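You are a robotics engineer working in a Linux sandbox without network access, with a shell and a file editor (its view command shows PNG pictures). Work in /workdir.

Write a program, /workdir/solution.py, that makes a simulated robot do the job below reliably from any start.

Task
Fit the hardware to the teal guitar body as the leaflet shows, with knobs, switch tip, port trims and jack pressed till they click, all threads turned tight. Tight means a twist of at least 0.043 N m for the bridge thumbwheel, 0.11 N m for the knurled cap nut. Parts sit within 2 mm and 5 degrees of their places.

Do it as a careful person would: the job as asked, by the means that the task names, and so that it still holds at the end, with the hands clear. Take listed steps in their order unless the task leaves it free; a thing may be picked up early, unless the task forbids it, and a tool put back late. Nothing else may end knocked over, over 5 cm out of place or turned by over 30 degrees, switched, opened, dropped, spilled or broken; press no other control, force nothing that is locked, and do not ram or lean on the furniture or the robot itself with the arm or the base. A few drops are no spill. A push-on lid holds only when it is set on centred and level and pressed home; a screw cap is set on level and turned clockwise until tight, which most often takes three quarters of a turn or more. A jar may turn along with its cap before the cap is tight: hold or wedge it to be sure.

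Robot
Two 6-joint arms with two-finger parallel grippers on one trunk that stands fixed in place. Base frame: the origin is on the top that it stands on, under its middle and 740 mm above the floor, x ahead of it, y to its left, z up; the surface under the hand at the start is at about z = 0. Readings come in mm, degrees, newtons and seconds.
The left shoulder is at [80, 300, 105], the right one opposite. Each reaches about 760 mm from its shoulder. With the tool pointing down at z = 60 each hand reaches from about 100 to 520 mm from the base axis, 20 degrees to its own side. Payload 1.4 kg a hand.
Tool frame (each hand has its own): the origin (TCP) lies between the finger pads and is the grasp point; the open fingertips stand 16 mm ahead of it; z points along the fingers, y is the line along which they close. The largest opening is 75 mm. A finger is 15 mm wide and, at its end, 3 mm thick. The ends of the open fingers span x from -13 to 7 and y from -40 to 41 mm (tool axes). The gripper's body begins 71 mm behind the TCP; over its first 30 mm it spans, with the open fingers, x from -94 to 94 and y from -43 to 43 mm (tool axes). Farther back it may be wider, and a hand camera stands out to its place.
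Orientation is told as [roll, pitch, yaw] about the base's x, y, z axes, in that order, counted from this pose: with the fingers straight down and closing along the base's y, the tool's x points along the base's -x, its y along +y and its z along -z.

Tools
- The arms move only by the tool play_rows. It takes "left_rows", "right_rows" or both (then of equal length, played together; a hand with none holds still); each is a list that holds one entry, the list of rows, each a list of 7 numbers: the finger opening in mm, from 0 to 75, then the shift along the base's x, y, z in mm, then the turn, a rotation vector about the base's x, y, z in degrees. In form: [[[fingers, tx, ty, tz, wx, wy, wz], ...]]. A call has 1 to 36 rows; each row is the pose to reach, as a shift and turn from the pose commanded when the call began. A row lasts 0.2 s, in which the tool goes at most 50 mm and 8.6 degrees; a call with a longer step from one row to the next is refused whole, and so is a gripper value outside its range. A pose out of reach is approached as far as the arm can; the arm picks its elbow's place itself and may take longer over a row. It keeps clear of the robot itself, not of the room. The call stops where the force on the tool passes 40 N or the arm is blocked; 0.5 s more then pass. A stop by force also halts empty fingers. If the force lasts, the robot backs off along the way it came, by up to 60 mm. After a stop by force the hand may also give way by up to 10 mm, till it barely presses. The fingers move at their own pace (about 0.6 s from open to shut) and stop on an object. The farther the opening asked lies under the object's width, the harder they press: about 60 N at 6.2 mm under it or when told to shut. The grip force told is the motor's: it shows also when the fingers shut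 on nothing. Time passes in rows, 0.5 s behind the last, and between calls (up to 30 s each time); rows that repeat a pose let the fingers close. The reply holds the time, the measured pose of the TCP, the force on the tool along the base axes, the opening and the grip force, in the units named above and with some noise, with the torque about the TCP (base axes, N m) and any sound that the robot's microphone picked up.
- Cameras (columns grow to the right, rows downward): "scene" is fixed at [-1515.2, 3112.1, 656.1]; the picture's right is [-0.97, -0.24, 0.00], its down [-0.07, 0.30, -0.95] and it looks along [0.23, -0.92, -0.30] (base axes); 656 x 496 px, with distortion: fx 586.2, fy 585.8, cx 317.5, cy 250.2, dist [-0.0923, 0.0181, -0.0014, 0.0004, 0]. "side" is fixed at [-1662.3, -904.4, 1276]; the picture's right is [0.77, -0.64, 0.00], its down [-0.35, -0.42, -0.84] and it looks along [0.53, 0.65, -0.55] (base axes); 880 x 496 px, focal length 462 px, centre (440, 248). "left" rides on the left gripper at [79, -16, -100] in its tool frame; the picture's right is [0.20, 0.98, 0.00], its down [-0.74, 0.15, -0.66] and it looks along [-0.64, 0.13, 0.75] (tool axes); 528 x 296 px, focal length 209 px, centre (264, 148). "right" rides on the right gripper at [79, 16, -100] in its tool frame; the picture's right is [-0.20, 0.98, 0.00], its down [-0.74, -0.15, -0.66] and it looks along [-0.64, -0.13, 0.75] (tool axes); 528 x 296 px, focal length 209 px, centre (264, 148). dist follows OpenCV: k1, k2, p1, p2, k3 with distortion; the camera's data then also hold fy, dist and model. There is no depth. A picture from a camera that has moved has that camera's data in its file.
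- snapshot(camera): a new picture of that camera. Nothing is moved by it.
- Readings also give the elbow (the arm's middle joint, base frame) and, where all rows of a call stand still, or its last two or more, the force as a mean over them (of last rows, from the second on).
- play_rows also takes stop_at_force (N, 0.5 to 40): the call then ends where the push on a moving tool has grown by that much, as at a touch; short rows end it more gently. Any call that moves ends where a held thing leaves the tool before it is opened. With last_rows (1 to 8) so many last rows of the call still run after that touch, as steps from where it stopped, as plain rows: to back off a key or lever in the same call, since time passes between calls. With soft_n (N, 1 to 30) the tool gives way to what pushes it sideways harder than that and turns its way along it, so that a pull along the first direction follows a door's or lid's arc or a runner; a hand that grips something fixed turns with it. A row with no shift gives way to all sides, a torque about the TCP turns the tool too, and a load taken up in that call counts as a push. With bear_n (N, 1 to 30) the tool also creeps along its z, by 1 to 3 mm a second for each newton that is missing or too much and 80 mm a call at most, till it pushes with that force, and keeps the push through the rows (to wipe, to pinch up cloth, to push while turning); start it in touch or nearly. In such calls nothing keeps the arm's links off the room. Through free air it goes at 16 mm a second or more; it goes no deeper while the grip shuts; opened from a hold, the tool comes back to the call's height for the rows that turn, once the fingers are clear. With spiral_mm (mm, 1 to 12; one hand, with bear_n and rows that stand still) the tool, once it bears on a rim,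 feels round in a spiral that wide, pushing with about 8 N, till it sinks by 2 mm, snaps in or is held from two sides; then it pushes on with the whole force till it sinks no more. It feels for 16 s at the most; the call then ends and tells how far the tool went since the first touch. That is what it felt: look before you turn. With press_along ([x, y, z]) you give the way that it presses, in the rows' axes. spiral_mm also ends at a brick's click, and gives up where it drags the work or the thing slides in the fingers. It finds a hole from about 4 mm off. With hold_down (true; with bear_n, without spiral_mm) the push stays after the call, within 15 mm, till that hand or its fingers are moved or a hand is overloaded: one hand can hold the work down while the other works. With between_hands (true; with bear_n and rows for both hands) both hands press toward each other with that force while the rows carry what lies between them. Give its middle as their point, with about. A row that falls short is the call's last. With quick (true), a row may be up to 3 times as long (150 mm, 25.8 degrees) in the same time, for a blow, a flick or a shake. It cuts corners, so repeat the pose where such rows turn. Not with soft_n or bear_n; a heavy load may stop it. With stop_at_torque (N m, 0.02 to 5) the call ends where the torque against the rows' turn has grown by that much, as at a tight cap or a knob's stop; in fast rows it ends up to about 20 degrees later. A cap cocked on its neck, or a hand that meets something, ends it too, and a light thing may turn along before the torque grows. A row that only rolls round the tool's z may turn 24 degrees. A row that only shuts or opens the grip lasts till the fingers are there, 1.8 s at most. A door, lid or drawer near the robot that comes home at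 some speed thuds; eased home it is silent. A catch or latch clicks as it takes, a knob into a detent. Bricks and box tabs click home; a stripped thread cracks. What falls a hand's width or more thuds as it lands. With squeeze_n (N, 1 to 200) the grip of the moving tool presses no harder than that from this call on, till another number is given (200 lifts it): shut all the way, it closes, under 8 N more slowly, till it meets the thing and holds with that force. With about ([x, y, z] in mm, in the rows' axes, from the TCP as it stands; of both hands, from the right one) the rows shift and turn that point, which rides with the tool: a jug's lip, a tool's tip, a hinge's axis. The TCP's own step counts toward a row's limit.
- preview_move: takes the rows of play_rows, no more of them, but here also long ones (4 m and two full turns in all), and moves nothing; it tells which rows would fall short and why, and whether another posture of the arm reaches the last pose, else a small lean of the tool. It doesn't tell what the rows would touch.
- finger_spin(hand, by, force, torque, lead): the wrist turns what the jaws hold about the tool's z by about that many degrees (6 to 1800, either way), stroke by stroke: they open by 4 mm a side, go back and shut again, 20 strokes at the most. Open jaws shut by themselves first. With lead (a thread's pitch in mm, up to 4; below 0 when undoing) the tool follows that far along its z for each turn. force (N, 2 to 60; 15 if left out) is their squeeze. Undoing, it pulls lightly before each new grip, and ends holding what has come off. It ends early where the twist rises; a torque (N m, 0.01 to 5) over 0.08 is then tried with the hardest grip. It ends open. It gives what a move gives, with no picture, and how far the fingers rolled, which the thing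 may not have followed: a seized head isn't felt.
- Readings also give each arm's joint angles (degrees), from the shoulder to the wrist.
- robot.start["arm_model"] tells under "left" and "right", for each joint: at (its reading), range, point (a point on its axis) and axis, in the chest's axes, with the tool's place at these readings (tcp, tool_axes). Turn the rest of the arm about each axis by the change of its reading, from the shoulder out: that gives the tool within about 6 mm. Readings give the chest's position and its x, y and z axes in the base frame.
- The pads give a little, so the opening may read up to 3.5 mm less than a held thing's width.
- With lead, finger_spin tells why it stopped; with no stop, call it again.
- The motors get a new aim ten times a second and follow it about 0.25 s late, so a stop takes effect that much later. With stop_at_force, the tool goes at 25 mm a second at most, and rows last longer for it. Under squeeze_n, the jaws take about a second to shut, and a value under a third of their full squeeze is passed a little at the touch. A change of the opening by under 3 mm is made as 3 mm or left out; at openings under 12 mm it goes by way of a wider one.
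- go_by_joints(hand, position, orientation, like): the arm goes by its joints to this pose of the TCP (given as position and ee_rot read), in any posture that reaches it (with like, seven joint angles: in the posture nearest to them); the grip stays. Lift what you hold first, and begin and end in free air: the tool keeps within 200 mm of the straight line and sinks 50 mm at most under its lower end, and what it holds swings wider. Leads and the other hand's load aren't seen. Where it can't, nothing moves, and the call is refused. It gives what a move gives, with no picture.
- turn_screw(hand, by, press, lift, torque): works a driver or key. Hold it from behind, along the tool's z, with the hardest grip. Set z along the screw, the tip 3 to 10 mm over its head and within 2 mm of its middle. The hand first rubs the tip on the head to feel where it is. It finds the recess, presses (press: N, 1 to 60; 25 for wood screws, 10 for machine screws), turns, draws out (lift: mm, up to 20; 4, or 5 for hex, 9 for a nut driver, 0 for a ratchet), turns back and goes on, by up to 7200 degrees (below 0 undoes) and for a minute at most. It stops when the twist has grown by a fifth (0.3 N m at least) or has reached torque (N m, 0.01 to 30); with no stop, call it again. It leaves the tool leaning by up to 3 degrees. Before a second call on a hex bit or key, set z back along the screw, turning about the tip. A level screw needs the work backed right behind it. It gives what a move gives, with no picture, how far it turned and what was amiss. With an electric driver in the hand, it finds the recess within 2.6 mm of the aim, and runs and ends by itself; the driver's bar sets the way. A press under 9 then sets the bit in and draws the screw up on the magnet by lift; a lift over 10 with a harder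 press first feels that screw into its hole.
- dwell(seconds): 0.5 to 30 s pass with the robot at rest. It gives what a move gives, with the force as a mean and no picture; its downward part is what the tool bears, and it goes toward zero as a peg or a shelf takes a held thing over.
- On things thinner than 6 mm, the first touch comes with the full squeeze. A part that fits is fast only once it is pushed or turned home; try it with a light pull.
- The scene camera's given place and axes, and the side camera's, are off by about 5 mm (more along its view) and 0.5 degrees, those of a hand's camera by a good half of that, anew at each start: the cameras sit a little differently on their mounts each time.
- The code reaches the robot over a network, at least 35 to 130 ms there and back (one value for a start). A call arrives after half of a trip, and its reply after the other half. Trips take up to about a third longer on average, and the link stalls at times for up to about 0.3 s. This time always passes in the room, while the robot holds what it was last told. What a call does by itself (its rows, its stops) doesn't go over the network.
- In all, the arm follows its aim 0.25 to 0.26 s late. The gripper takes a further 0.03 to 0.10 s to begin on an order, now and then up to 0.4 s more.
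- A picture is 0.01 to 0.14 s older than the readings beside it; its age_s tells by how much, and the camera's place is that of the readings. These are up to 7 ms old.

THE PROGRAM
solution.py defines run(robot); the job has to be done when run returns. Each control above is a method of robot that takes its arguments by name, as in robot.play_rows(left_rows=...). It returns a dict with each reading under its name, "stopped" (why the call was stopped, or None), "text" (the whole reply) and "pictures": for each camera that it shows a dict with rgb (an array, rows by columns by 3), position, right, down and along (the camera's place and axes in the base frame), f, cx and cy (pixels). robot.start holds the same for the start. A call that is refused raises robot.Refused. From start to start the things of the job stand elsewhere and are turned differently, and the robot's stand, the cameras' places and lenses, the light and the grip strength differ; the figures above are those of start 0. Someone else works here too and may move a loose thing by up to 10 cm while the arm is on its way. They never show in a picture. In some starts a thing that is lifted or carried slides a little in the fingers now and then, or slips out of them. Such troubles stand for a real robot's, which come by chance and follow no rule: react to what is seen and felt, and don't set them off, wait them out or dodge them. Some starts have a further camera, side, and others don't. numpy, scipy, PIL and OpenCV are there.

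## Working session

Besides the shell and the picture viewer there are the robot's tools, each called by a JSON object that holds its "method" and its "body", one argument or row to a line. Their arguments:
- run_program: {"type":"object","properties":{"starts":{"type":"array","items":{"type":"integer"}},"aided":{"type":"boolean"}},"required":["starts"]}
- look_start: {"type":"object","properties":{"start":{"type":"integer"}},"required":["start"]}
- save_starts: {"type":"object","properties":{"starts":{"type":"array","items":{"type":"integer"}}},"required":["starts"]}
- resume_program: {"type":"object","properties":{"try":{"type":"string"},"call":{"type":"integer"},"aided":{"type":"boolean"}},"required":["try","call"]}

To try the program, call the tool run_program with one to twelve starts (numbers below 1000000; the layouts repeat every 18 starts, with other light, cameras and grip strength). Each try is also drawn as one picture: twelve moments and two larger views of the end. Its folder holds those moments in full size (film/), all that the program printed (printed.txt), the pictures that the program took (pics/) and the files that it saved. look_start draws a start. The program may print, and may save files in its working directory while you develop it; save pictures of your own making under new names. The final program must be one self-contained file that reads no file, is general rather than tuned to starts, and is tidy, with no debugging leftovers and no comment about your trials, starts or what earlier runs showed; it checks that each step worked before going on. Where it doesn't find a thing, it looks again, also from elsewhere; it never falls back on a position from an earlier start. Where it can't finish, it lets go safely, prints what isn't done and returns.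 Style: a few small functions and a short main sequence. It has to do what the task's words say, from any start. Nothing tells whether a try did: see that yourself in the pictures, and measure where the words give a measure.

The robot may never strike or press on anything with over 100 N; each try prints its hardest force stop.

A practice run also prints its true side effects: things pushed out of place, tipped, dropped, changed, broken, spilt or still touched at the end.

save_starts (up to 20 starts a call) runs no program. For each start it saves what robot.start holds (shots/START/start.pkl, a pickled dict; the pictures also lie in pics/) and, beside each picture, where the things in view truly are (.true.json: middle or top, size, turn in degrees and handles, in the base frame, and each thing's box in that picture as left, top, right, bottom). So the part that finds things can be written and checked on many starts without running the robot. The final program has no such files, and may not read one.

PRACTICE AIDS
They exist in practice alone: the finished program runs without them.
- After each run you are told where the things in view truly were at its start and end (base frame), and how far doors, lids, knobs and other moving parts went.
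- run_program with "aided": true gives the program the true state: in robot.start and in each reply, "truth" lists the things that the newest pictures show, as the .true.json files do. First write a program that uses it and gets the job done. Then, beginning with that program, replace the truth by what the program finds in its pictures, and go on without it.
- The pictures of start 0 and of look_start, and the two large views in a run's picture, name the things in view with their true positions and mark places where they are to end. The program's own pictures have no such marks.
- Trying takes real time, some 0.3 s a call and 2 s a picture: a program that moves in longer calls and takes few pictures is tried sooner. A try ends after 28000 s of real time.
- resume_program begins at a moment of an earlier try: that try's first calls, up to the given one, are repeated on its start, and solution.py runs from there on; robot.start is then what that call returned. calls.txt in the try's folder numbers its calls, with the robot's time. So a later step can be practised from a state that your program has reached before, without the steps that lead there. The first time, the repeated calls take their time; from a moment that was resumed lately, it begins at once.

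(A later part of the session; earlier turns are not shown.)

```bash
cd /workdir; cat src/p5_scene.py src/p7_cell.py
```

```text
# ------------------------------------------------------------------------------------ the bench

CORNER, EXTENT = np.array([-300, -1150]), np.array([1250, 2300])
FREE_RADIUS = 440
SURE = 0.7   # the share of its edges that proves a thing
FIXTURES = [drum(0, 0, 55, [0, 60], None), drum(0, 0, 32, [0, 800], None),
            *[piece for y in (300, -300) for piece in (block(60, y, 40, 105, 5, [0, 25], None),
                                                       drum(60, y, 55, [0, 165], None))]]


def cells(size):
    """The middles of the bench's cells of this size, as rows along x."""
    return (CORNER + size * (grid(*map(np.arange, EXTENT // size)) + 0.5)).reshape(*EXTENT // size, 2)


def disc(radius):
    return cv2.getStructuringElement(cv2.MORPH_ELLIPSE, (2 * radius + 1,) * 2)


class Terrain:
    """The heights of everything on the bench, with three widths of margin around it."""
    NARROW, WIDE, VERY_WIDE = range(3)

    def __init__(self, walls, solids):
        heights = np.kron(walls, np.ones((5, 5), np.float32))
        for points in sorted(solids, key=lambda points: points[:, 2].max()):
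            paint(heights, (points[:, 1::-1] - CORNER[::-1]) / 2, float(points[:, 2].max()))
        heights = np.maximum(heights, np.kron(walls, np.ones((5, 5), np.float32)))
        self.maps = [cv2.dilate(heights, disc(radius)) for radius in (1, 4, 20)]

    def clearance(self, points, margin):
        """How high the lowest of each set of points is above what lies under it."""
        index = np.clip((points[..., :2] - CORNER) // 2, 0, EXTENT // 2 - 1).astype(int)
        return (points[..., 2] - self.maps[margin][index[..., 0], index[..., 1]]).min(-1)


@dataclass(eq=False)
class Thing:
    """Something on the bench. Things that ride on one another share a place; loose parts have a rest."""
    kind: Kind
    place: Place
    offset: np.ndarray
    rest: Rest = None
    shape: list = None

    @property
    def pose(self):
        return self.place.pose @ self.offset


def model_of(things):
    things = sorted(things, key=lambda thing: thing.kind is BODY or -thing.pose[2, 3] - thing.kind.height)
    return [(thing.shape or thing.kind.shape, thing.pose) for thing in things]


def things_at(rest, level):
    """The thing that rests at a level pose, and what it carries."""
    place = Place(level)
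    riders = [Thing(kind, place, offset, UPRIGHTS[kind]) for kind, offset in PEGS if rest.kind is BOARD]
    return [Thing(rest.kind, place, rest.pose, rest), *riders]


def match_model(view, model, frame, doubt, reach=10):
    """Finds a model near where it is expected, given the doubt about the camera's pose."""
    distance, angle = 3 * doubt
    start = slide(view, model, frame[:3, 3], int(min(reach + view.f * np.radians(angle), 36)))
    lever = distance + np.radians(angle) * norm(frame[:3, 3] - view.camera[:3, 3])
    spread = 10 + lever, 10 + lever, 1 + lever, 0.3 + angle, 0.3 + angle, 3 + angle
    return fit(view, model, frame, spread, (10, 7, 5, 3, 2, 1.5) if angle > 1.5 else (4, 3, 2, 1.5, 1.5), start)


def seek_body(view, model, doubt):
    """Finds the guitar body anywhere in a picture, by what breaks its lacquer; gives its pose and the match."""
    teal = view.teal() & (view.hidden == 0)
    if teal.sum() < 1500:
        return np.eye(4), Match(np.eye(4))
    middle = view.on_level(np.median(np.argwhere(teal), 0)[::-1], BODY_TOP)
    pixels = view.project(middle + raised_to(grid(*[np.arange(-360, 361, 4)] * 2), 0))
    image = np.where(view.shows(pixels), view.at(teal, pixels) * 2 - 1, 0).astype(np.float32).reshape(181, 181)
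    trials = []
    for yaw in range(0, 360, 6):
        pattern = np.zeros((101, 101), np.float32)
        for shape, T in model[::-1]:
            for piece in shape[::-1]:
                paint(pattern, carry(flat(yaw=yaw) @ T, piece.points)[:, 1::-1] / 4 + 50.5, 0.3 if piece is BODY.shape[-1] else -1)
        _, score, _, at = cv2.minMaxLoc(cv2.matchTemplate(image, pattern, cv2.TM_CCORR))
        trials.append((score, flat(*middle + (4 * at[1] - 160, 4 * at[0] - 160, 0), yaw)))
    doubt = np.maximum(doubt, (1, 0.6))
    return max(((T, match_model(view, moved(T, model), T, doubt)) for _, T in sorted(trials, key=lambda t: -t[0])[:3]),
               key=lambda found: found[1].support * min(found[1].count, 300))


def blobs(bare, view, known):
    """The outlines of the whole, unexplained patches on the bench top."""
    odd = cv2.morphologyEx((~bare).astype(np.uint8) & ~view.shadow(known, 2), cv2.MORPH_CLOSE, disc(1))
    for outline in cv2.findContours(odd & ~view.hidden, cv2.RETR_EXTERNAL, cv2.CHAIN_APPROX_NONE)[0]:
        pixels = outline[:, 0] + 0.5
        if cv2.contourArea(outline) > 25 and view.shows(pixels[:, None] + grid((-1, 1), (-1, 1)), 1).all():
            yield hull_of((pixels[:, None] + grid((-0.2, 0.2), (-0.2, 0.2))).reshape(-1, 2))


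def middle_of(hull):
    moments = cv2.moments(hull)
    return np.array([moments['m10'], moments['m01']]) / moments['m00']


def cover_with(view, hull, rest):
    """Lays a resting thing over a patch in all its turns; gives the overlaps and level poses, best first."""
    points = np.vstack([carry(thing.offset, thing.kind.points) for thing in things_at(rest, np.eye(4))])
    z, area, trials = points[:, 2].max() / 2, cv2.contourArea(hull), []
    middle = view.on_level(middle_of(hull), z)
    for yaw in np.arange(0, 360 / rest.turns, 5) if rest.turns < ROUND else [0]:
        level = flat(*middle[:2], 0, yaw)
        for _ in range(2):
            outline = hull_of(view.project(carry(level, points)))
            if not 0.4 < cv2.contourArea(outline) / area < 2.5:
                break
            level = pose(middle - view.on_level(middle_of(outline), z)) @ level
        else:
            common = cv2.intersectConvexConvex(outline, hull)[0]
            trials.append((common / (area + cv2.contourArea(outline) - common), level))
    return sorted(trials, key=lambda trial: -trial[0])


def identify(view, hull, rests):
    """The things that a patch shows, or none."""
    best, found = 0.3, []
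    if norm(view.on_level(middle_of(hull), 10) - view.camera[:3, 3]) > 520:
        return found
    patch = np.zeros_like(view.hidden)
    paint(patch, hull, 1)
    colour, glare = view.colour[patch > 0].mean(0), (view.rgb[patch > 0, 1] > 235).mean()
    for rest in rests:
        likeness = np.exp(-0.5 * norm((colour - COLOURS[rest.kind]) / (0.6, 0.2, 0.22 + glare)) ** 4)
        for overlap, level in cover_with(view, hull, rest)[:1] if likeness > best else []:
            for turn in (0, 180)[:(overlap > 0.5) * (1 + (rest.turns == 1))]:
                things = things_at(rest, level @ flat(yaw=turn))
                model = model_of(things)
                start = slide(view, model, level[:3, 3], 2 + int(np.sqrt(cv2.contourArea(hull)) * (1 - overlap)))
                match = fit(view, model, level, (9, 9, 0.01, 0.01, 0.01, 6), (4, 3, 2, 1.5), start)
                note('cand', rest.kind.name, rest.turns, level[:2, 3], overlap, match.support, match.count, likeness, colour)  # dev
                if likeness * overlap * match.support > best:
                    best, found = likeness * overlap * match.support, things_at(rest, match.move @ things[0].place.pose)
                    found[0].place.merit = best
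    return found


class Scene:
    """What is known of the bench: the things on it, and where its top is bare."""

    def __init__(self, gauges):
        self.gauges, self.things, self.empty_pegs = gauges, [], []
        self.bare = np.zeros(EXTENT // 10, bool)

    def find(self, kind):
        return [thing for thing in self.things if thing.kind is kind]

    def loose(self, kind):
        return [thing for thing in self.find(kind) if thing.rest]

    def remove(self, things):
        self.things = [thing for thing in self.things if thing not in things]

    def take(self, thing):
        """Notes that a thing was picked up."""
        self.remove([thing])
        self.empty_pegs += [peg[1, 3] for _, peg in PEGS if np.array_equal(peg, thing.offset)]

    def lacking(self, kind):
        return len(self.find(kind)) < STOCK.get(kind, sum(rider is kind for rider, _ in PEGS))

    def group(self, place):
        return [thing for thing in self.things if thing.place is place]

    def without(self, view, place):
        """A view that leaves out all but what is at a place."""
        return view.behind(model_of(thing for thing in self.things if thing.place is not place))

    def sight(self, arm, view, place, level, match):
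        """Takes in that a picture shows a place at match.move @ level; a place that has moved is renewed."""
        level = match.move @ level
        sighting = arm.joints, arm.ways, inv(level) @ view.camera, arm.gauge.weight(match)
        surprise = arm.gauge.surprise((place, *sighting))
        note('sight', self.group(place)[-1].kind.name, match.support, match.count, surprise, step_to(place.pose, level))  # dev
        if surprise > 6:
            group, place = self.group(place), Place(flat(*level[:2, 3], place.first[2, 3], yaw_of(level)))
            for thing in group:
                thing.place = place
        arm.gauge.sightings.append((place, *sighting))
        place.merit = max(place.merit, 0.3)
        return place

    def recognise(self, arm, view):
        """Finds the known things in a picture and refines the gauges by them; gives how well each place shows."""
        doubt, seen = arm.gauge.camera_doubt(arm.joints), {}
        for place in dict.fromkeys(thing.place for thing in self.things):
            model, own = model_of(self.group(place)), self.without(view, place)
            farthest, fewest = (650, 150) if model[-1][0] is BODY.shape else (480, 20)
            if norm(place.pose[:3, 3] - view.camera[:3, 3]) < farthest and len(own.edges(model)[0]) >= fewest:
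                match = match_model(own, model, place.pose, doubt)
                if match.support > 0.45 and match.count >= fewest:
                    seen[self.sight(arm, view, place, place.pose, match)] = match.support
                else:  # dev
                    note('unmatched', self.group(place)[-1].kind.name, match.support, match.count)  # dev
        if not any(body.place in seen for body in self.find(BODY)):
            models = [moved(inv(body.pose), model_of(self.group(body.place))) for body in self.find(BODY)]
            level, match = seek_body(view, models[0] if models else [(BODY.shape, np.eye(4))], doubt)
            if match.support > 0.55 and match.count > 220:
                self.things += [] if models else [Thing(BODY, Place(level), np.eye(4))]
                seen[self.sight(arm, view, self.find(BODY)[0].place, level, match)] = match.support
        adjust(self.gauges)
        view.camera = arm.camera
        return seen

    def forget(self, view, bare, seen):
        """Doubts, and in the end forgets, the things in whose place a picture shows the bare bench."""
        for thing in [thing for thing in self.things if thing.rest and thing.place not in seen]:
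            covered = view.shadow(model_of([thing]), 0) > 0
            if covered.sum() > 60 and view.shows(view.project(carry(thing.pose, thing.kind.points))).all():
                thing.place.merit *= 0.25 if bare[covered].mean() > 0.8 else 1
                if bare[covered].mean() > 0.8: note('gone', thing.kind.name, thing.pose[:2, 3], thing.place.merit)  # dev
        self.remove([thing for thing in self.things if thing.place.merit < 0.07])

    def admit(self, arm, view, things, seen):
        """Takes in newly identified things, unless something surer is known to lie there."""
        place = things[0].place
        match = match_model(view, model_of(things), place.pose, arm.gauge.camera_doubt(arm.joints), 1)
        rivals = [thing for thing in self.things if thing.rest and seen.get(thing.place, 0) < SURE
                  and norm(thing.place.pose[:2, 3] - place.pose[:2, 3]) < 30]
        if any(seen.get(rival.place, 0) > match.support - 0.07 for rival in rivals):
            return
        for rival in rivals:
            rival.place.merit *= 0.9
        if match.support > 0.4 and all(rival.place.merit < place.merit for rival in rivals):
            note('new', things[0].kind.name, place.pose[:2, 3], yaw_of(place.pose), place.merit)  # dev
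            self.remove(rivals)
            self.things += things[:1] + [rider for rider in things[1:] if rider.offset[1, 3] not in self.empty_pegs]
            seen[self.sight(arm, view, place, place.pose, match)] = match.support

    def discover(self, arm, view, seen):
        """Takes in what is gone from a picture, what is new in it, and where the bench is bare."""
        if arm.gauge.camera_doubt(arm.joints)[1] > 0.7:
            return
        bare, points = view.bare(), raised_to(cells(10), 0)
        self.forget(view, bare, seen)
        known = model_of(thing for thing in self.things if seen.get(thing.place, 0) >= SURE or not thing.rest)
        rests = [rest for rest in RESTS if rest.kind in STOCK or self.find(BOARD) and self.lacking(rest.kind)]
        for hull in blobs(bare, view, known):
            self.bare &= norm(points - view.on_level(middle_of(hull), 0)) >= 16 * (cv2.contourArea(hull) > 60)
            if things := identify(view, hull, rests):
                self.admit(arm, view, things, seen)
        adjust(self.gauges, 1)
        pixels, depths = view.project(points), view.depth(points)
        bare = cv2.erode(bare | view.shadow([(FIXTURES, np.eye(4)), *model_of(self.things)], 3), disc(1))
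        self.bare |= view.shows(pixels) & (view.at(bare, pixels) > 0) & (depths > 50) & (depths < 650)

    def islands(self):
        """The patches that were never seen bare, short of those too large for a part."""
        _, labels, sizes, _ = cv2.connectedComponentsWithStats(cv2.morphologyEx(
            (~self.bare).astype(np.uint8), cv2.MORPH_OPEN, np.ones((2, 2))), connectivity=4)
        return [cells(10)[labels == k] for k in range(1, len(sizes)) if max(sizes[k, 2:4]) < 34]

    def terrain(self, others=()):
        """Where the top was never seen bare, beyond the arms' free ground, something tall is assumed."""
        near = np.min([norm(cells(10) - shoulder[:2, 3]) for shoulder in SHOULDERS.values()], 0) < FREE_RADIUS
        unknown = cv2.medianBlur((~self.bare & ~near).astype(np.uint8), 5)
        walls = unknown * np.minimum(90 + 20 * cv2.distanceTransform(unknown, cv2.DIST_L2, 3), 300)
        solids = [carry(T, piece.points) for shape, T in [(FIXTURES, np.eye(4)), *model_of(self.things)]
                  for piece in shape if piece.solid]
        return Terrain(walls, [*solids, *others])


# ------------------------------------------------------------------------------------ looking around

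SURVEY_CELLS = raised_to(grid(np.arange(40, 720, 25), np.arange(-1000, 1001, 25)), 10)


def near(T, radius):
    return ramp(norm(SURVEY_CELLS[:, :2] - T[:2, 3]), radius + 25, radius - 25)


def outlooks(arm, count=900):
    """Tool poses from which to look around, how well each shows each cell of the bench, and how fresh it is."""
    random, tools, covers = np.random.default_rng(0), [], []
    view = View(arm.robot.start['pictures'][arm.name], arm.gauge.mount).behind([(hand_shape(12), np.eye(4))], 14)
    while len(tools) < count:
        swing, radius, z, turn, tilt, bank = random.uniform((-70, 200, 120, -100, -35, -25), (100, 520, 260, 100, 30, 25))
        base = arm.gauge.shoulder @ flat(yaw=swing * arm.side)
        tool = aimed((*carry(base, (radius, 0, 0))[:2], z), swing * arm.side + turn, tilt, bank)
        if room_in(solve_joints(inv(arm.gauge.shoulder) @ tool)) > 8:
            view.camera = tool @ arm.gauge.mount
            rays = SURVEY_CELLS - view.camera[:3, 3]
            shown = view.shows(view.project(SURVEY_CELLS), 22) & (view.depth(SURVEY_CELLS) > 50)
            tools.append(tool)
            covers.append(shown * ramp(norm(rays), 540, 260) * ramp(-rays[:, 2] / norm(rays), 0.3, 0.6))
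    return np.array(tools), np.array(covers, np.float32), np.ones(count)


class Cell:
    """Both arms and what they know of the bench. One arm works at a time, the other is parked."""

    def __init__(self, robot):
        self.arms = [Arm(robot, name) for name in SHOULDERS]
        self.scene = Scene([arm.gauge for arm in self.arms])
        self.outlooks = {arm: outlooks(arm) for arm in self.arms}
        self.unseen, self.parked, self.fitted = np.ones(len(SURVEY_CELLS)), set(), {}

    @property
    def body(self):
        return self.scene.find(BODY)[0]

    @property
    def clicks(self):
        return sum(arm.clicks for arm in self.arms)

    def terrain(self, arm):
        """What an arm has to keep clear of, with the other one where it is parked."""
        return self.scene.terrain([solid for other in self.parked - {arm} for solid in other.outlines()])

    def park(self, arm):
        if arm not in self.parked:
            arm.travel(self.terrain(arm), np.array([100 * arm.side, 0, 90, 70, 0, 0]))
            self.parked.add(arm)

    def travel(self, arm, joints):
        for other in self.arms:
            if other is not arm:
                self.park(other)
        self.parked.discard(arm)
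        arm.travel(self.terrain(arm), joints)

    def look(self, arm):
        """Takes a picture and learns all that it shows; gives the view and the places seen."""
        arm.correction = np.eye(4)
        view = arm.view()
        around = view.behind([(arm.load.kind.shape, arm.part)], 5) if arm.load else view
        seen = self.scene.recognise(arm, around)
        self.scene.discover(arm, around, seen)
        view.camera = arm.camera
        note('look', arm.name, arm.joints, arm.gauge.camera_doubt(arm.joints), len(seen))  # dev
        dump(self, arm, view)  # dev
        return view, seen

    def look_out(self, arm, worth, least=0):
        """Looks from an outlook that is near and worth much, and more than least; gives the view."""
        tools, covers, fresh = self.outlooks[arm]
        joints, worth = arm.gauge.joints_for(tools), worth * fresh
        order = np.argsort(-worth * np.sqrt(arm.gauge.camera_doubt(joints)[1]) / (200 + norm(joints - arm.joints)))[:200]
        clear = np.min(np.add(arm.clearances(self.terrain(arm), joints[order], 75, Terrain.WIDE), [[0], [0], [40]]), 0)
        for best in order[(clear > 55) & (arm.gauge.room(joints[order]) > 3) & (worth[order] > least)][:5]:
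            fresh[best] *= 0.2
            try:
                arm.opening = arm.opening if arm.load else 75 if len(arm.gauge.finger_sightings) < 4 else 12
                self.travel(arm, joints[best])
            except Trouble:
                continue
            view, _ = self.look(arm)
            self.unseen *= 1 - 0.95 * covers[best]
            return view
        return None

    def look_at(self, arm, wanted, least=0):
        return self.look_out(arm, self.outlooks[arm][1] @ wanted, least)

    def find_body(self):
        teal = np.zeros(len(SURVEY_CELLS))
        for arm in [self.arms[k // 3 % 2] for k in range(18)]:
            view = self.look_at(arm, (self.unseen + 0.1) * (SURVEY_CELLS[:, 0] > 150) + 20 * teal)
            if self.scene.find(BODY):
                return arm
            if view:
                pixels = view.project(SURVEY_CELLS)
                teal = np.where(view.shows(pixels), view.at(view.teal(), pixels), teal)
        raise Trouble('the guitar body was not found')

    def sweep(self, arm, wanted, least, done=lambda: False):
        """Looks over those of the wanted cells that were not seen lately."""
        for _ in range(14):
            if done() or not self.look_at(arm, self.unseen * wanted, least):
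                break

    def study_islands(self, done, around, radius):
        """Looks at each unexplained patch within a radius so that all of it is in the picture."""
        tried = np.zeros((0, 2))
        while not done() and len(tried) < 16:
            choices = []
            for island in self.scene.islands():
                tries = (norm(tried - island.mean(0)) < 50).sum()
                wanted = (norm(SURVEY_CELLS[:, None, :2] - island).min(1) < 20) & (near(around, radius + 40) > 0)
                for arm in self.arms if tries < 3 and wanted.any() else []:
                    worth = self.outlooks[arm][1][:, wanted].min(1)
                    urge = worth.max() * min(len(island), 12) * 0.3 ** tries * (1 if arm in self.parked else 2)
                    choices.append((urge, arm, worth, island.mean(0)))
            if not choices:
                break
            _, arm, worth, middle = max(choices, key=lambda choice: choice[0])
            note('island', middle, worth.max())  # dev
            tried = np.vstack([tried, middle])
            self.look_out(arm, worth ** 2)

    def survey(self):
        """Finds the body, gauges each arm by it, and looks the bench over."""
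        first = self.find_body()
        self.unseen[:] = 1
        for arm in sorted(self.arms, key=lambda arm: arm is not first):
            for _ in range(10):
                if sum(sighting[0] is self.body.place for sighting in arm.gauge.sightings) < 5:
                    self.look_at(arm, near(self.body.pose, 130))
            self.sweep(arm, near(self.body.pose, 680) * (0.2 + 0.8 * (SURVEY_CELLS[:, 1] * arm.side > 0)), 5)
        self.study_islands(lambda: not any(map(self.scene.lacking, STOCK)), self.body.pose, 900)

    def search(self, kind, around):
        """Looks for a loose thing in ever wider circles around a pose, then at all unexplained patches."""
        def done():
            return bool(self.scene.loose(kind))

        for radius in (130, 330, 1500):
            self.unseen[:] = 1
            for arm in sorted(self.arms, key=lambda arm: (arm in self.parked, -arm.side * around[1, 3])):
                self.sweep(arm, near(around, radius), 4, done)
            self.study_islands(done, around, radius)
        if not done():
            raise Trouble(f'no {kind.name} was found')
```

```bash
cd /workdir; cat src/p6_arm.py src/p8a_plan.py
```

```text
# ------------------------------------------------------------------------------------ the arms

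SOFTNESS = np.array([0.13, 0.13, 0.13, 3.3, 3.3, 3.3])   # degrees that each joint yields to 1 N m
UNREAD_FLEX = 0.15                                       # mm that the tool seems to sink under 1 N
LIFTS = np.outer((0, 5, 10, 16, 24, 35, 50), (0, -1, 0, 0, 0, 0))
SWERVES = np.random.default_rng(0).normal((0, -20, 0, 0, 0, 0), (20, 20, 25, 25, 20, 30), (200, 6))
DETOURS = [*LIFTS, *sorted(SWERVES, key=norm)]           # how far the joints leave the straight way at its middle


def read_pose(reply, name):
    T = flat(*reply[name + '_position'])
    T[:3, :3] = Rotation.from_euler('xyz', reply[name + '_ee_rot'], degrees=True).as_matrix()
    return T @ DOWN


def camera_pose(picture):
    T = flat(*picture['position'])
    T[:3, :3] = Rotation.from_matrix(np.array([picture[axis] for axis in ('right', 'down', 'along')]).T).as_matrix()
    return T


@dataclass
class Load:
    """A part taken up from a rest; hold is its pose in the tool's frame, felt tells if a touch has confirmed that."""
    rest: Rest
    hold: np.ndarray
    width: float
    felt: bool = False

    @property
    def kind(self):
        return self.rest.kind


class Arm:
    """One arm. All poses that it takes and gives are true ones, as far as the gauge and the last look tell."""

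    def __init__(self, robot, name):
        self.robot, self.name, self.side = robot, name, 1 if name == 'left' else -1
        mount = inv(read_pose(robot.start, name)) @ camera_pose(robot.start['pictures'][name])
        self.gauge = Gauge(SHOULDERS[name], mount)
        self.joints, self.ways, self.correction = np.zeros(6), np.zeros(6), np.eye(4)
        self.opening, self.load, self.clicks, self.cast = 75, None, 0, np.array([4.75, 0, 0])
        self.last_goal, self.shunned = np.zeros(6), []
        self.take(robot.start)

    def take(self, reply):
        self.reading, self.gap = read_pose(reply, self.name), reply[self.name + '_finger_gap']
        self.force, self.moment = np.array(reply[self.name + '_ft_force']), np.array(reply[self.name + '_moment'])
        self.clicks += any(sound in str(reply.get('heard')) for sound in ('snap', 'click'))
        self.went_by(solve_joints(inv(self.gauge.shoulder) @ self.reading))

    def went_by(self, joints):
        """Follows which side of its play each joint is on."""
        self.ways, self.joints = np.clip(self.ways + (joints - self.joints) / 0.12, -1, 1), joints

    @property
    def tool(self):
        return self.correction @ self.gauge.frames(self.joints, self.ways)[-1, 0]

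    @property
    def camera(self):
        return self.tool @ self.gauge.mount

    @property
    def part(self):
        return self.tool @ self.load.hold

    def view(self):
        """A new picture, with the hand itself left out."""
        view = View(self.robot.snapshot(camera=self.name)['pictures'][self.name], self.camera)
        if len(self.gauge.finger_sightings) < 8 and not self.load:
            self.see_fingers(view)
        view = view.behind([(hand_shape(self.gap), self.tool)], 2 if self.gauge.finger_sightings else 8)
        self.cast = view.balance(self.cast)
        return view

    def see_fingers(self, view):
        """Learns how the camera sits on the hand."""
        model = [(hand_shape(self.gap), self.tool)]
        match = fit(view, model, view.camera, (3, 3, 5, 0.3, 0.3, 0.3), (9, 6, 4, 3, 2, 1.5))
        note('fingers', match.support, match.count, twist(inv(view.camera) @ match.move @ view.camera))  # dev
        if match.support > 0.5:
            self.gauge.finger_sightings.append((inv(match.move @ self.tool) @ view.camera, self.gauge.weight(match)))
            adjust([self.gauge], 3)
            view.camera = self.camera

    def play(self, steps, **options):
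        """Plays shifts and turns from where the tool is; gives the reply."""
        rows = [[float(self.opening), *map(float, step)] for step in steps]
        try:
            reply = self.robot.play_rows(**{self.name + '_rows': [rows]}, **options)
        except self.robot.Refused as refusal:
            raise Trouble(f'a move was refused: {refusal}') from refusal
        self.take(reply)
        return reply

    def steps_by(self, path):
        return [step_to(self.reading, T) for T in self.gauge.shoulder @ chain(path)[-1]]

    def joints_for(self, tools):
        """The readings at which the tool will have these poses when it comes straight from here."""
        tools = inv(self.correction) @ tools
        ways = np.clip(self.ways + (self.gauge.joints_for(tools, self.ways) - self.joints) / 0.12, -1, 1)
        return self.gauge.joints_for(tools, ways)

    def reach(self, tool, pace=12, **options):
        """Goes straight to a pose, by pace mm a row; gives the reply."""
        joints = self.joints_for(tool)
        if self.gauge.room(joints)[0] < 0:
            raise Trouble('a pose is out of reach')
        step = self.steps_by(joints)[0]
        count = int(min(max(norm(step[:3]) / pace, norm(step[3:]) / 5), 34)) + 1
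        return self.play([step * min(k / count, 1) for k in range(1, count + 2)], **options)

    def rise(self, height):
        """Moves the command straight up or down, also while the tool presses on something."""
        self.check(self.reach(flat(z=height) @ self.tool, 6))

    def push(self, distance, lag=0, give=3.3):
        """Lowers the tool by distance, or until its lag behind the command has grown to give; gives the lag."""
        end = self.tool[2, 3] - distance
        while (left := self.tool[2, 3] - end) > 0.5 and lag < give - 0.7:
            step = max(min(left + 0.4, give - lag), 1.5)
            lag += step - self.tool[2, 3]
            self.rise(-step)
            lag = max(lag + self.tool[2, 3], -1)
            note('push', step, 'left', self.tool[2, 3] - end, 'lag', lag, self.force)  # dev
        return lag

    def strained(self, tool, point, force):
        """The command under which the tool, held up in a pose, presses straight down at a point with a force."""
        joints = self.gauge.joints_for(inv(self.correction) @ tool, self.ways)[0]
        frames = self.gauge.frames(joints)[:6, 0]
        axes = np.einsum('jab,jb->ja', frames[:, :3, :3], AXES)
        joints = joints + SOFTNESS * (np.cross(point - frames[:, :3, 3], (0, 0, -force / 1000)) * axes).sum(1)
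        return self.gauge.shoulder @ chain(joints)[-1][0]

    def press(self, point, most):
        """Presses down at a point, harder where nothing gives, up to a force or a click; then eases off."""
        start, clicks, force, command = self.tool, self.clicks, 7, self.reading

        def aim(height, push):
            target = self.strained(flat(z=self.tool[2, 3] - start[2, 3] + height) @ start, point, push)
            self.check(self.play([step_to(command, target) * share for share in (0.3, 0.6, 0.9, 1, 1)]))
            return target

        for _ in range(14):
            height = self.tool[2, 3]
            command = aim(-0.7, force)
            stalled = height - self.tool[2, 3] < 1.4
            note('press', force, self.tool[2, 3] - start[2, 3], step_to(start, self.tool)[:2], self.force, self.clicks - clicks)  # dev
            if self.clicks > clicks or self.force[2] > 33 or stalled and force >= most:
                break
            force += 5 * stalled
        aim(1 + UNREAD_FLEX * force, 0)

    def settle(self, tool, tolerance=0.5, tries=5):
        """Goes to a pose and corrects till it is there."""
        for _ in range(tries):
            miss = step_to(self.tool, tool)
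            size = norm(miss * (1, 1, 0.6, 0.8, 0.8, 0.8))
            if size < tolerance:
                break
            self.check(self.reach(stepped(self.tool, miss * (1 if size > 2 else 0.7))))

    def grip(self, opening, **options):
        self.opening = opening
        return self.play([np.zeros(6)], **options)

    def check(self, reply):
        if 'out of reach' in reply['text']:
            self.shunned.append(self.last_goal)
            raise Trouble(f'the {self.name} arm fell short')
        if reply['stopped']:
            raise Trouble(f"the {self.name} arm was stopped: {reply['stopped']}")
        if self.load and self.gap < self.load.width - 4:
            raise Trouble(f'the {self.load.kind.name} slipped out')

    def above(self, joints, height):
        """The posture higher up: straight up where the arm can, else by its shoulder."""
        joints = np.ravel(joints)
        tool = self.gauge.frames(joints)[-1, 0]
        straight = self.gauge.joints_for(flat(z=height) @ tool)[0]
        lift = np.degrees(height / norm(tool[:2, 3] - self.gauge.shoulder[:2, 3]))
        return straight if self.gauge.room(straight) > 2 else joints - (0, lift, 0, 0, 0, 0)

    def clearances(self, terrain, joints, gap, margin=Terrain.NARROW, loaded=True):
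        """How far the fingers with their load, and the rest of the arm, are above the terrain in each posture.

        The third figure is the hand's height above what stands anywhere near it.
        """
        frames = self.gauge.frames(joints)
        fingers, palm = finger_points(gap), carry(frames[-1], palm_points(-16 * self.side))
        if self.load and loaded:
            fingers = np.vstack([fingers, carry(self.load.hold, self.load.kind.points[::3])])
        links = np.concatenate([carry(frames[2], np.linspace(0, (245, 0, 60), 7)), carry(frames[4], [(0, 0, 0)])], 1)
        return (terrain.clearance(carry(frames[-1], fingers), margin),
                np.minimum(terrain.clearance(palm, Terrain.WIDE), terrain.clearance(links, Terrain.VERY_WIDE) - 40),
                terrain.clearance(palm, Terrain.VERY_WIDE))

    def path_to(self, terrain, goal, margin=25):
        """A way by the joints that keeps above the terrain, with no more of a detour than it needs."""
        along, ways = np.linspace(0, 1, 80)[:, None], []
        ends, offsets = np.array([self.joints, goal]), self.gauge.state[0]
        least = np.minimum(np.maximum(LOWEST, LOWEST - offsets).clip((-180, -180, 27, -180, -180, -180)) + 3, ends.min(0))
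        most = np.maximum(np.minimum(HIGHEST, HIGHEST - offsets) - 3, ends.max(0))
        for detour in DETOURS:
            share = along ** 2 * (3 - 2 * along) if detour.any() else along
            path = self.joints + share * (goal - self.joints) + detour * np.minimum(1.2 * np.sin(np.pi * along), 1)
            path = np.clip(path, least, most)
            fingers, palm, aloof = self.clearances(terrain, path, max(self.gap, self.opening), Terrain.WIDE)
            clear, outreach = np.minimum(fingers, palm), chain(path * (0, 1, 1, 1, 1, 1))[4][8:-8, 0, 3]
            needed = np.minimum(margin, np.minimum(clear[0] + 150 * along, clear[-1] + 150 * (1 - along)) - 4)[:, 0]
            lack = np.maximum(needed - clear, 0).sum() + 4 * (aloof[6:-6] < 5).sum()
            if outreach.min() > 40 and clear.min() > min(clear[0] - 4, clear[-1] - 4, 8):
                ways.append((lack + 0.3 * norm(detour), path))
                if lack == 0:
                    break
        if not ways:
            self.shunned.append(goal)
            raise Trouble('no free way was found')
        return min(ways, key=lambda way: way[0])[1]

    def follow(self, path, **options):
        """Moves along rows of joint angles, or till it is stopped; gives the last reply."""
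        tools = chain(path)[-1]
        steps = twist(inv(tools[:-1]) @ tools[1:])
        rows = np.r_[0, np.cumsum(np.maximum(norm(steps[:, :3]) / 36, norm(steps[:, 3:]) / 6.8) + 1e-6)]
        count = int(rows[-1]) + 3
        at = np.interp(np.arange(1, count + 1), [0, 2, count - 2, count], [0, 1, rows[-1] - 1, rows[-1]]
                       if count > 4 else np.array([0, 2, count - 2, count]) * rows[-1] / count)
        path = np.array([np.interp(at, rows, column) for column in path.T]).T
        for part in np.array_split(path, count // 23 + 1):
            steps = self.steps_by(part)
            for joints in part[:-1]:
                self.went_by(joints)
            reply = self.play(steps + steps[-1:], **options)
            if reply['stopped'] or 'out of reach' in reply['text']:
                break
        return reply

    def travel(self, terrain, goal):
        self.correction, self.last_goal = np.eye(4), goal
        self.check(self.follow(self.path_to(terrain, goal)))

    def pass_through(self, tools, **options):
        """Moves through a row of poses near the place last looked at; gives the last reply."""
        return self.follow(np.array([self.joints, *self.gauge.joints_for(inv(self.correction) @ tools, self.ways)]), **options)

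    def lift(self, height):
        self.check(self.reach(self.correction @ self.gauge.frames(self.above(self.joints, height))[-1, 0]))

    def outlines(self):
        """The arm as solids that the other one has to keep off."""
        frames = self.gauge.frames(self.joints)[:, 0]
        box = grid(*[(-45, 45)] * 3)
        return [carry(frames[-1], np.vstack([palm_points(0), finger_points(75)])),
                *[np.vstack([a[:3, 3] + box, b[:3, 3] + box]) for a, b in zip(frames[1:4], frames[2:5])]]


# ------------------------------------------------------------------------------------ planning

TILTS = (0, 7, 14, 21, 28, 34, 39, 43, 47, 50, 54, -10, -20, -28, -35, -41)
SKEWS = (15, -15, 28, -28, 38, -38, 50, -50, 62, -62)   # closing fingers turn a flat-sided part by this much
NO_WAY = 1e6


def turned(T, turns):
    return np.array([T @ flat(yaw=yaw) for yaw in np.arange(turns) * 360 / turns])


def opened(width, by):
    return np.minimum(width + by, 75)


def holds_of(grips, lying=np.eye(4), skew=0):
    """The ways to hold a resting part: its poses in the tool's frame, its widths there, and their costs."""
    rows = [(inv(aimed(grip.point, grip.heading + skew, tilt) @ flat(-np.clip(tilt / 4, -4, 4.5), 0, -FINGERTIP)) @ lying,
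             grip.width, grip.cost) for grip in grips for tilt in TILTS]
    return [np.array(column) for column in zip(*rows)]


def costs_of(arm, terrain, parts, holds, gaps, headroom=12):
    """How hard it is for an arm to have a part at each of these poses, and above them, in each of these holds."""
    costs = np.full((len(holds), len(parts)), NO_WAY)
    for row, hold, gap in zip(costs, holds, np.broadcast_to(gaps, len(holds))):
        tools = parts @ inv(hold)
        lean = 180 - tilt_of(tools)
        joints, higher = (arm.gauge.joints_for(flat(z=z) @ tools) for z in (0, headroom))
        room = np.minimum(arm.gauge.room(joints), arm.gauge.room(higher))
        index = (room > 1.5) & (lean < 62) & (abs(tools[:, 2, 1]) < 0.2)
        if index.any():
            joints, lean, room = joints[index], lean[index], room[index]
            fingers, palm, aloof = arm.clearances(terrain, joints, gap, loaded=False)
            snug = terrain.clearance(carry(tools[index], finger_points(gap + 6)), Terrain.NARROW) < -1.5
            row[index] = (0.3 * lean + 0.02 * lean ** 2 + 70 * ramp(room, 18, 0) ** 2 + 30 * snug + 40 * ramp(palm, 25, 0)
                          + 45 * ramp(aloof, -10, -50) + NO_WAY * ((fingers < -1.5) | (palm < 3))
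                          + sum(80 * np.exp(-(norm(joints - goal) / 20) ** 2) for goal in arm.shunned))
    return costs.T


def slant_of(arm, parts, holds):
    """How flatly the hand's camera looks at a held part: run over drop."""
    rays = (parts[:, None] @ inv(holds) @ arm.gauge.mount - parts[:, None])[..., :3, 3]
    return norm(rays[..., :2]) / np.maximum(rays[..., 2], 20)


def free_stops(terrain, rest):
    """Poses in which a part could rest on the bench with room for the fingers, in all turns at each spot."""
    spots = raised_to(grid(np.arange(60, 500, 36), np.arange(-720, 721, 36)), 0)
    around = raised_to(grid(*[np.linspace(-1, 1, 7)] * 2), 0)
    around = around[norm(around) < 1.1] * (rest.kind.radius + 14)
    spots = spots[terrain.clearance(spots[:, None] + around, Terrain.WIDE) > -0.5]
    spots = spots[np.random.default_rng(0).permutation(len(spots))[:110]]
    return np.concatenate([turned(flat(*spot), ROUND) @ rest.pose for spot in spots])


@dataclass
class Plan:
    """A move of a thing by an arm: the open tool's pose in the thing's frame, the load, and where that goes."""
    cost: float
    arm: Arm
    thing: Thing
    stance: np.ndarray
    gap: float
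    load: Load
    target: np.ndarray = None
    direct: bool = False

    def to(self, targets, costs, direct):
        return replace(self, cost=self.cost + costs.min(), target=targets[costs.argmin()], direct=direct)


def plans_to_take(arm, terrain, thing, skews=()):
    """For each hold the easiest way to take a thing in it, as yet with nowhere to go."""
    rest, options = thing.rest, []
    sources = turned(thing.pose @ inv(rest.pose), rest.turns) @ rest.pose
    holds, widths, extras = holds_of(rest.grips, rest.pose)
    for skew in (0, *skews):
        loose, gaps = holds_of(rest.grips, rest.pose, skew)[0], opened(widths, 75 if skew else 13)
        costs = costs_of(arm, terrain, sources, loose, gaps) + extras + (80 + 2 * abs(skew) if skew else 0)
        stances = inv(thing.pose) @ sources[costs.argmin(0)] @ inv(loose)
        options.append([Plan(cost, arm, thing, stance, gap, Load(rest, hold, width))
                        for cost, stance, gap, hold, width in zip(costs.min(0), stances, gaps, holds, widths)])
    return [min(plans, key=lambda plan: plan.cost) for plans in zip(*options)]


def plan_move(cell, thing, goal, headroom):
    """The easiest move that takes a part to its goal, or else to a spot from where that is easier."""
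    rest, goals = thing.rest, turned(goal, thing.kind.turns)
    holds, widths, extras = holds_of(rest.grips, rest.pose)
    terrains = {arm: cell.terrain(arm) for arm in cell.arms}
    puts = {arm: 1.5 * costs_of(arm, terrains[arm], goals, holds, opened(widths, 9), headroom)
            + 35 * np.maximum(slant_of(arm, goals, holds) - 0.84, 0) + NO_WAY * (extras >= OFF_CENTRE) for arm in cell.arms}
    plans = [plan.to(goals, costs, True) for arm in cell.arms
             for plan, costs in zip(plans_to_take(arm, terrains[arm], thing), puts[arm].T)]
    if min(plan.cost for plan in plans) > 110:
        stops = free_stops(terrains[cell.arms[0]], rest)

        @cache
        def at_stops(arm, index):
            return costs_of(arm, terrains[arm], stops, holds[[index]], opened(widths[index], 13))[:, 0]

        onward = np.min([at_stops(arm, index) + (extras + puts[arm].min(0))[index]
                         for arm in cell.arms for index in np.argsort(puts[arm].min(0))[:40]], 0)
        onward = np.tile(onward.reshape(-1, rest.turns, ROUND // rest.turns).min(1), rest.turns).ravel()
        onward += 60 + 25 * ramp(stops[:, 0, 3], 150, 60)
        for arm in cell.arms:
            takes = plans_to_take(arm, terrains[arm], thing, SKEWS * (rest.turns == 2))
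            plans += [takes[index].to(stops, at_stops(arm, index) + onward, False)
                      for index in np.argsort([plan.cost for plan in takes])[:40] if takes[index].cost < NO_WAY]
    return min(plans, key=lambda plan: plan.cost)


def plan_aside(cell, arm):
    """A near pose on the bench in which the held part can be put down."""
    terrain = cell.terrain(arm)
    stops = free_stops(terrain, arm.load.rest)
    costs = costs_of(arm, terrain, stops, arm.load.hold[None], opened(arm.load.width, 13))[:, 0]
    return stops[np.argmin(costs + 0.1 * norm(stops[:, :3, 3] - arm.part[:3, 3]))]


STRIDE = 4   # degrees between neighbouring stances


def stances(cell, T, grip, gap):
    """For each arm and tilt: the tool's poses for a grip, clockwise round the upright axis of T, and their costs."""
    holds, _, _ = holds_of([grip])
    parts = turned(T, 360 // STRIDE)[::-1]
    for arm in cell.arms:
        costs = costs_of(arm, cell.terrain(arm), parts, holds, gap)
        yield from ((arm, parts @ inv(hold), column) for hold, column in zip(holds, costs.T))


def plan_tap(cell, top):
    """The arm and the tool's pose with which the shut fingers best press on a point."""
    arm, tools, costs = min(stances(cell, top, Grip((0, 0, 1), 0, 0), 0), key=lambda stance: stance[2].min())
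    if costs.min() >= NO_WAY:
        raise Trouble('there is no room to press')
    return arm, tools[costs.argmin()]


def plan_stroke(cell, thing):
    """The arm and the row of tool poses that make the longest easy stroke on a nut."""
    runs, grip = [], thing.kind.grips[0]
    for arm, tools, costs in stances(cell, thing.pose, grip, opened(grip.width, 9)):
        for first in range(len(costs)):
            index = np.arange(first, first + 200 // STRIDE) % len(costs)
            index = index[:np.argmax(np.r_[costs[index], NO_WAY] > 150)]
            runs.append((np.sum(1 / (1 + costs[index] / 60)), arm, tools[index]))
    _, arm, tools = max(runs, key=lambda run: run[0])
    if len(tools) < 5:
        raise Trouble(f'there is no room to turn the {thing.kind.name}')
    return arm, tools
```

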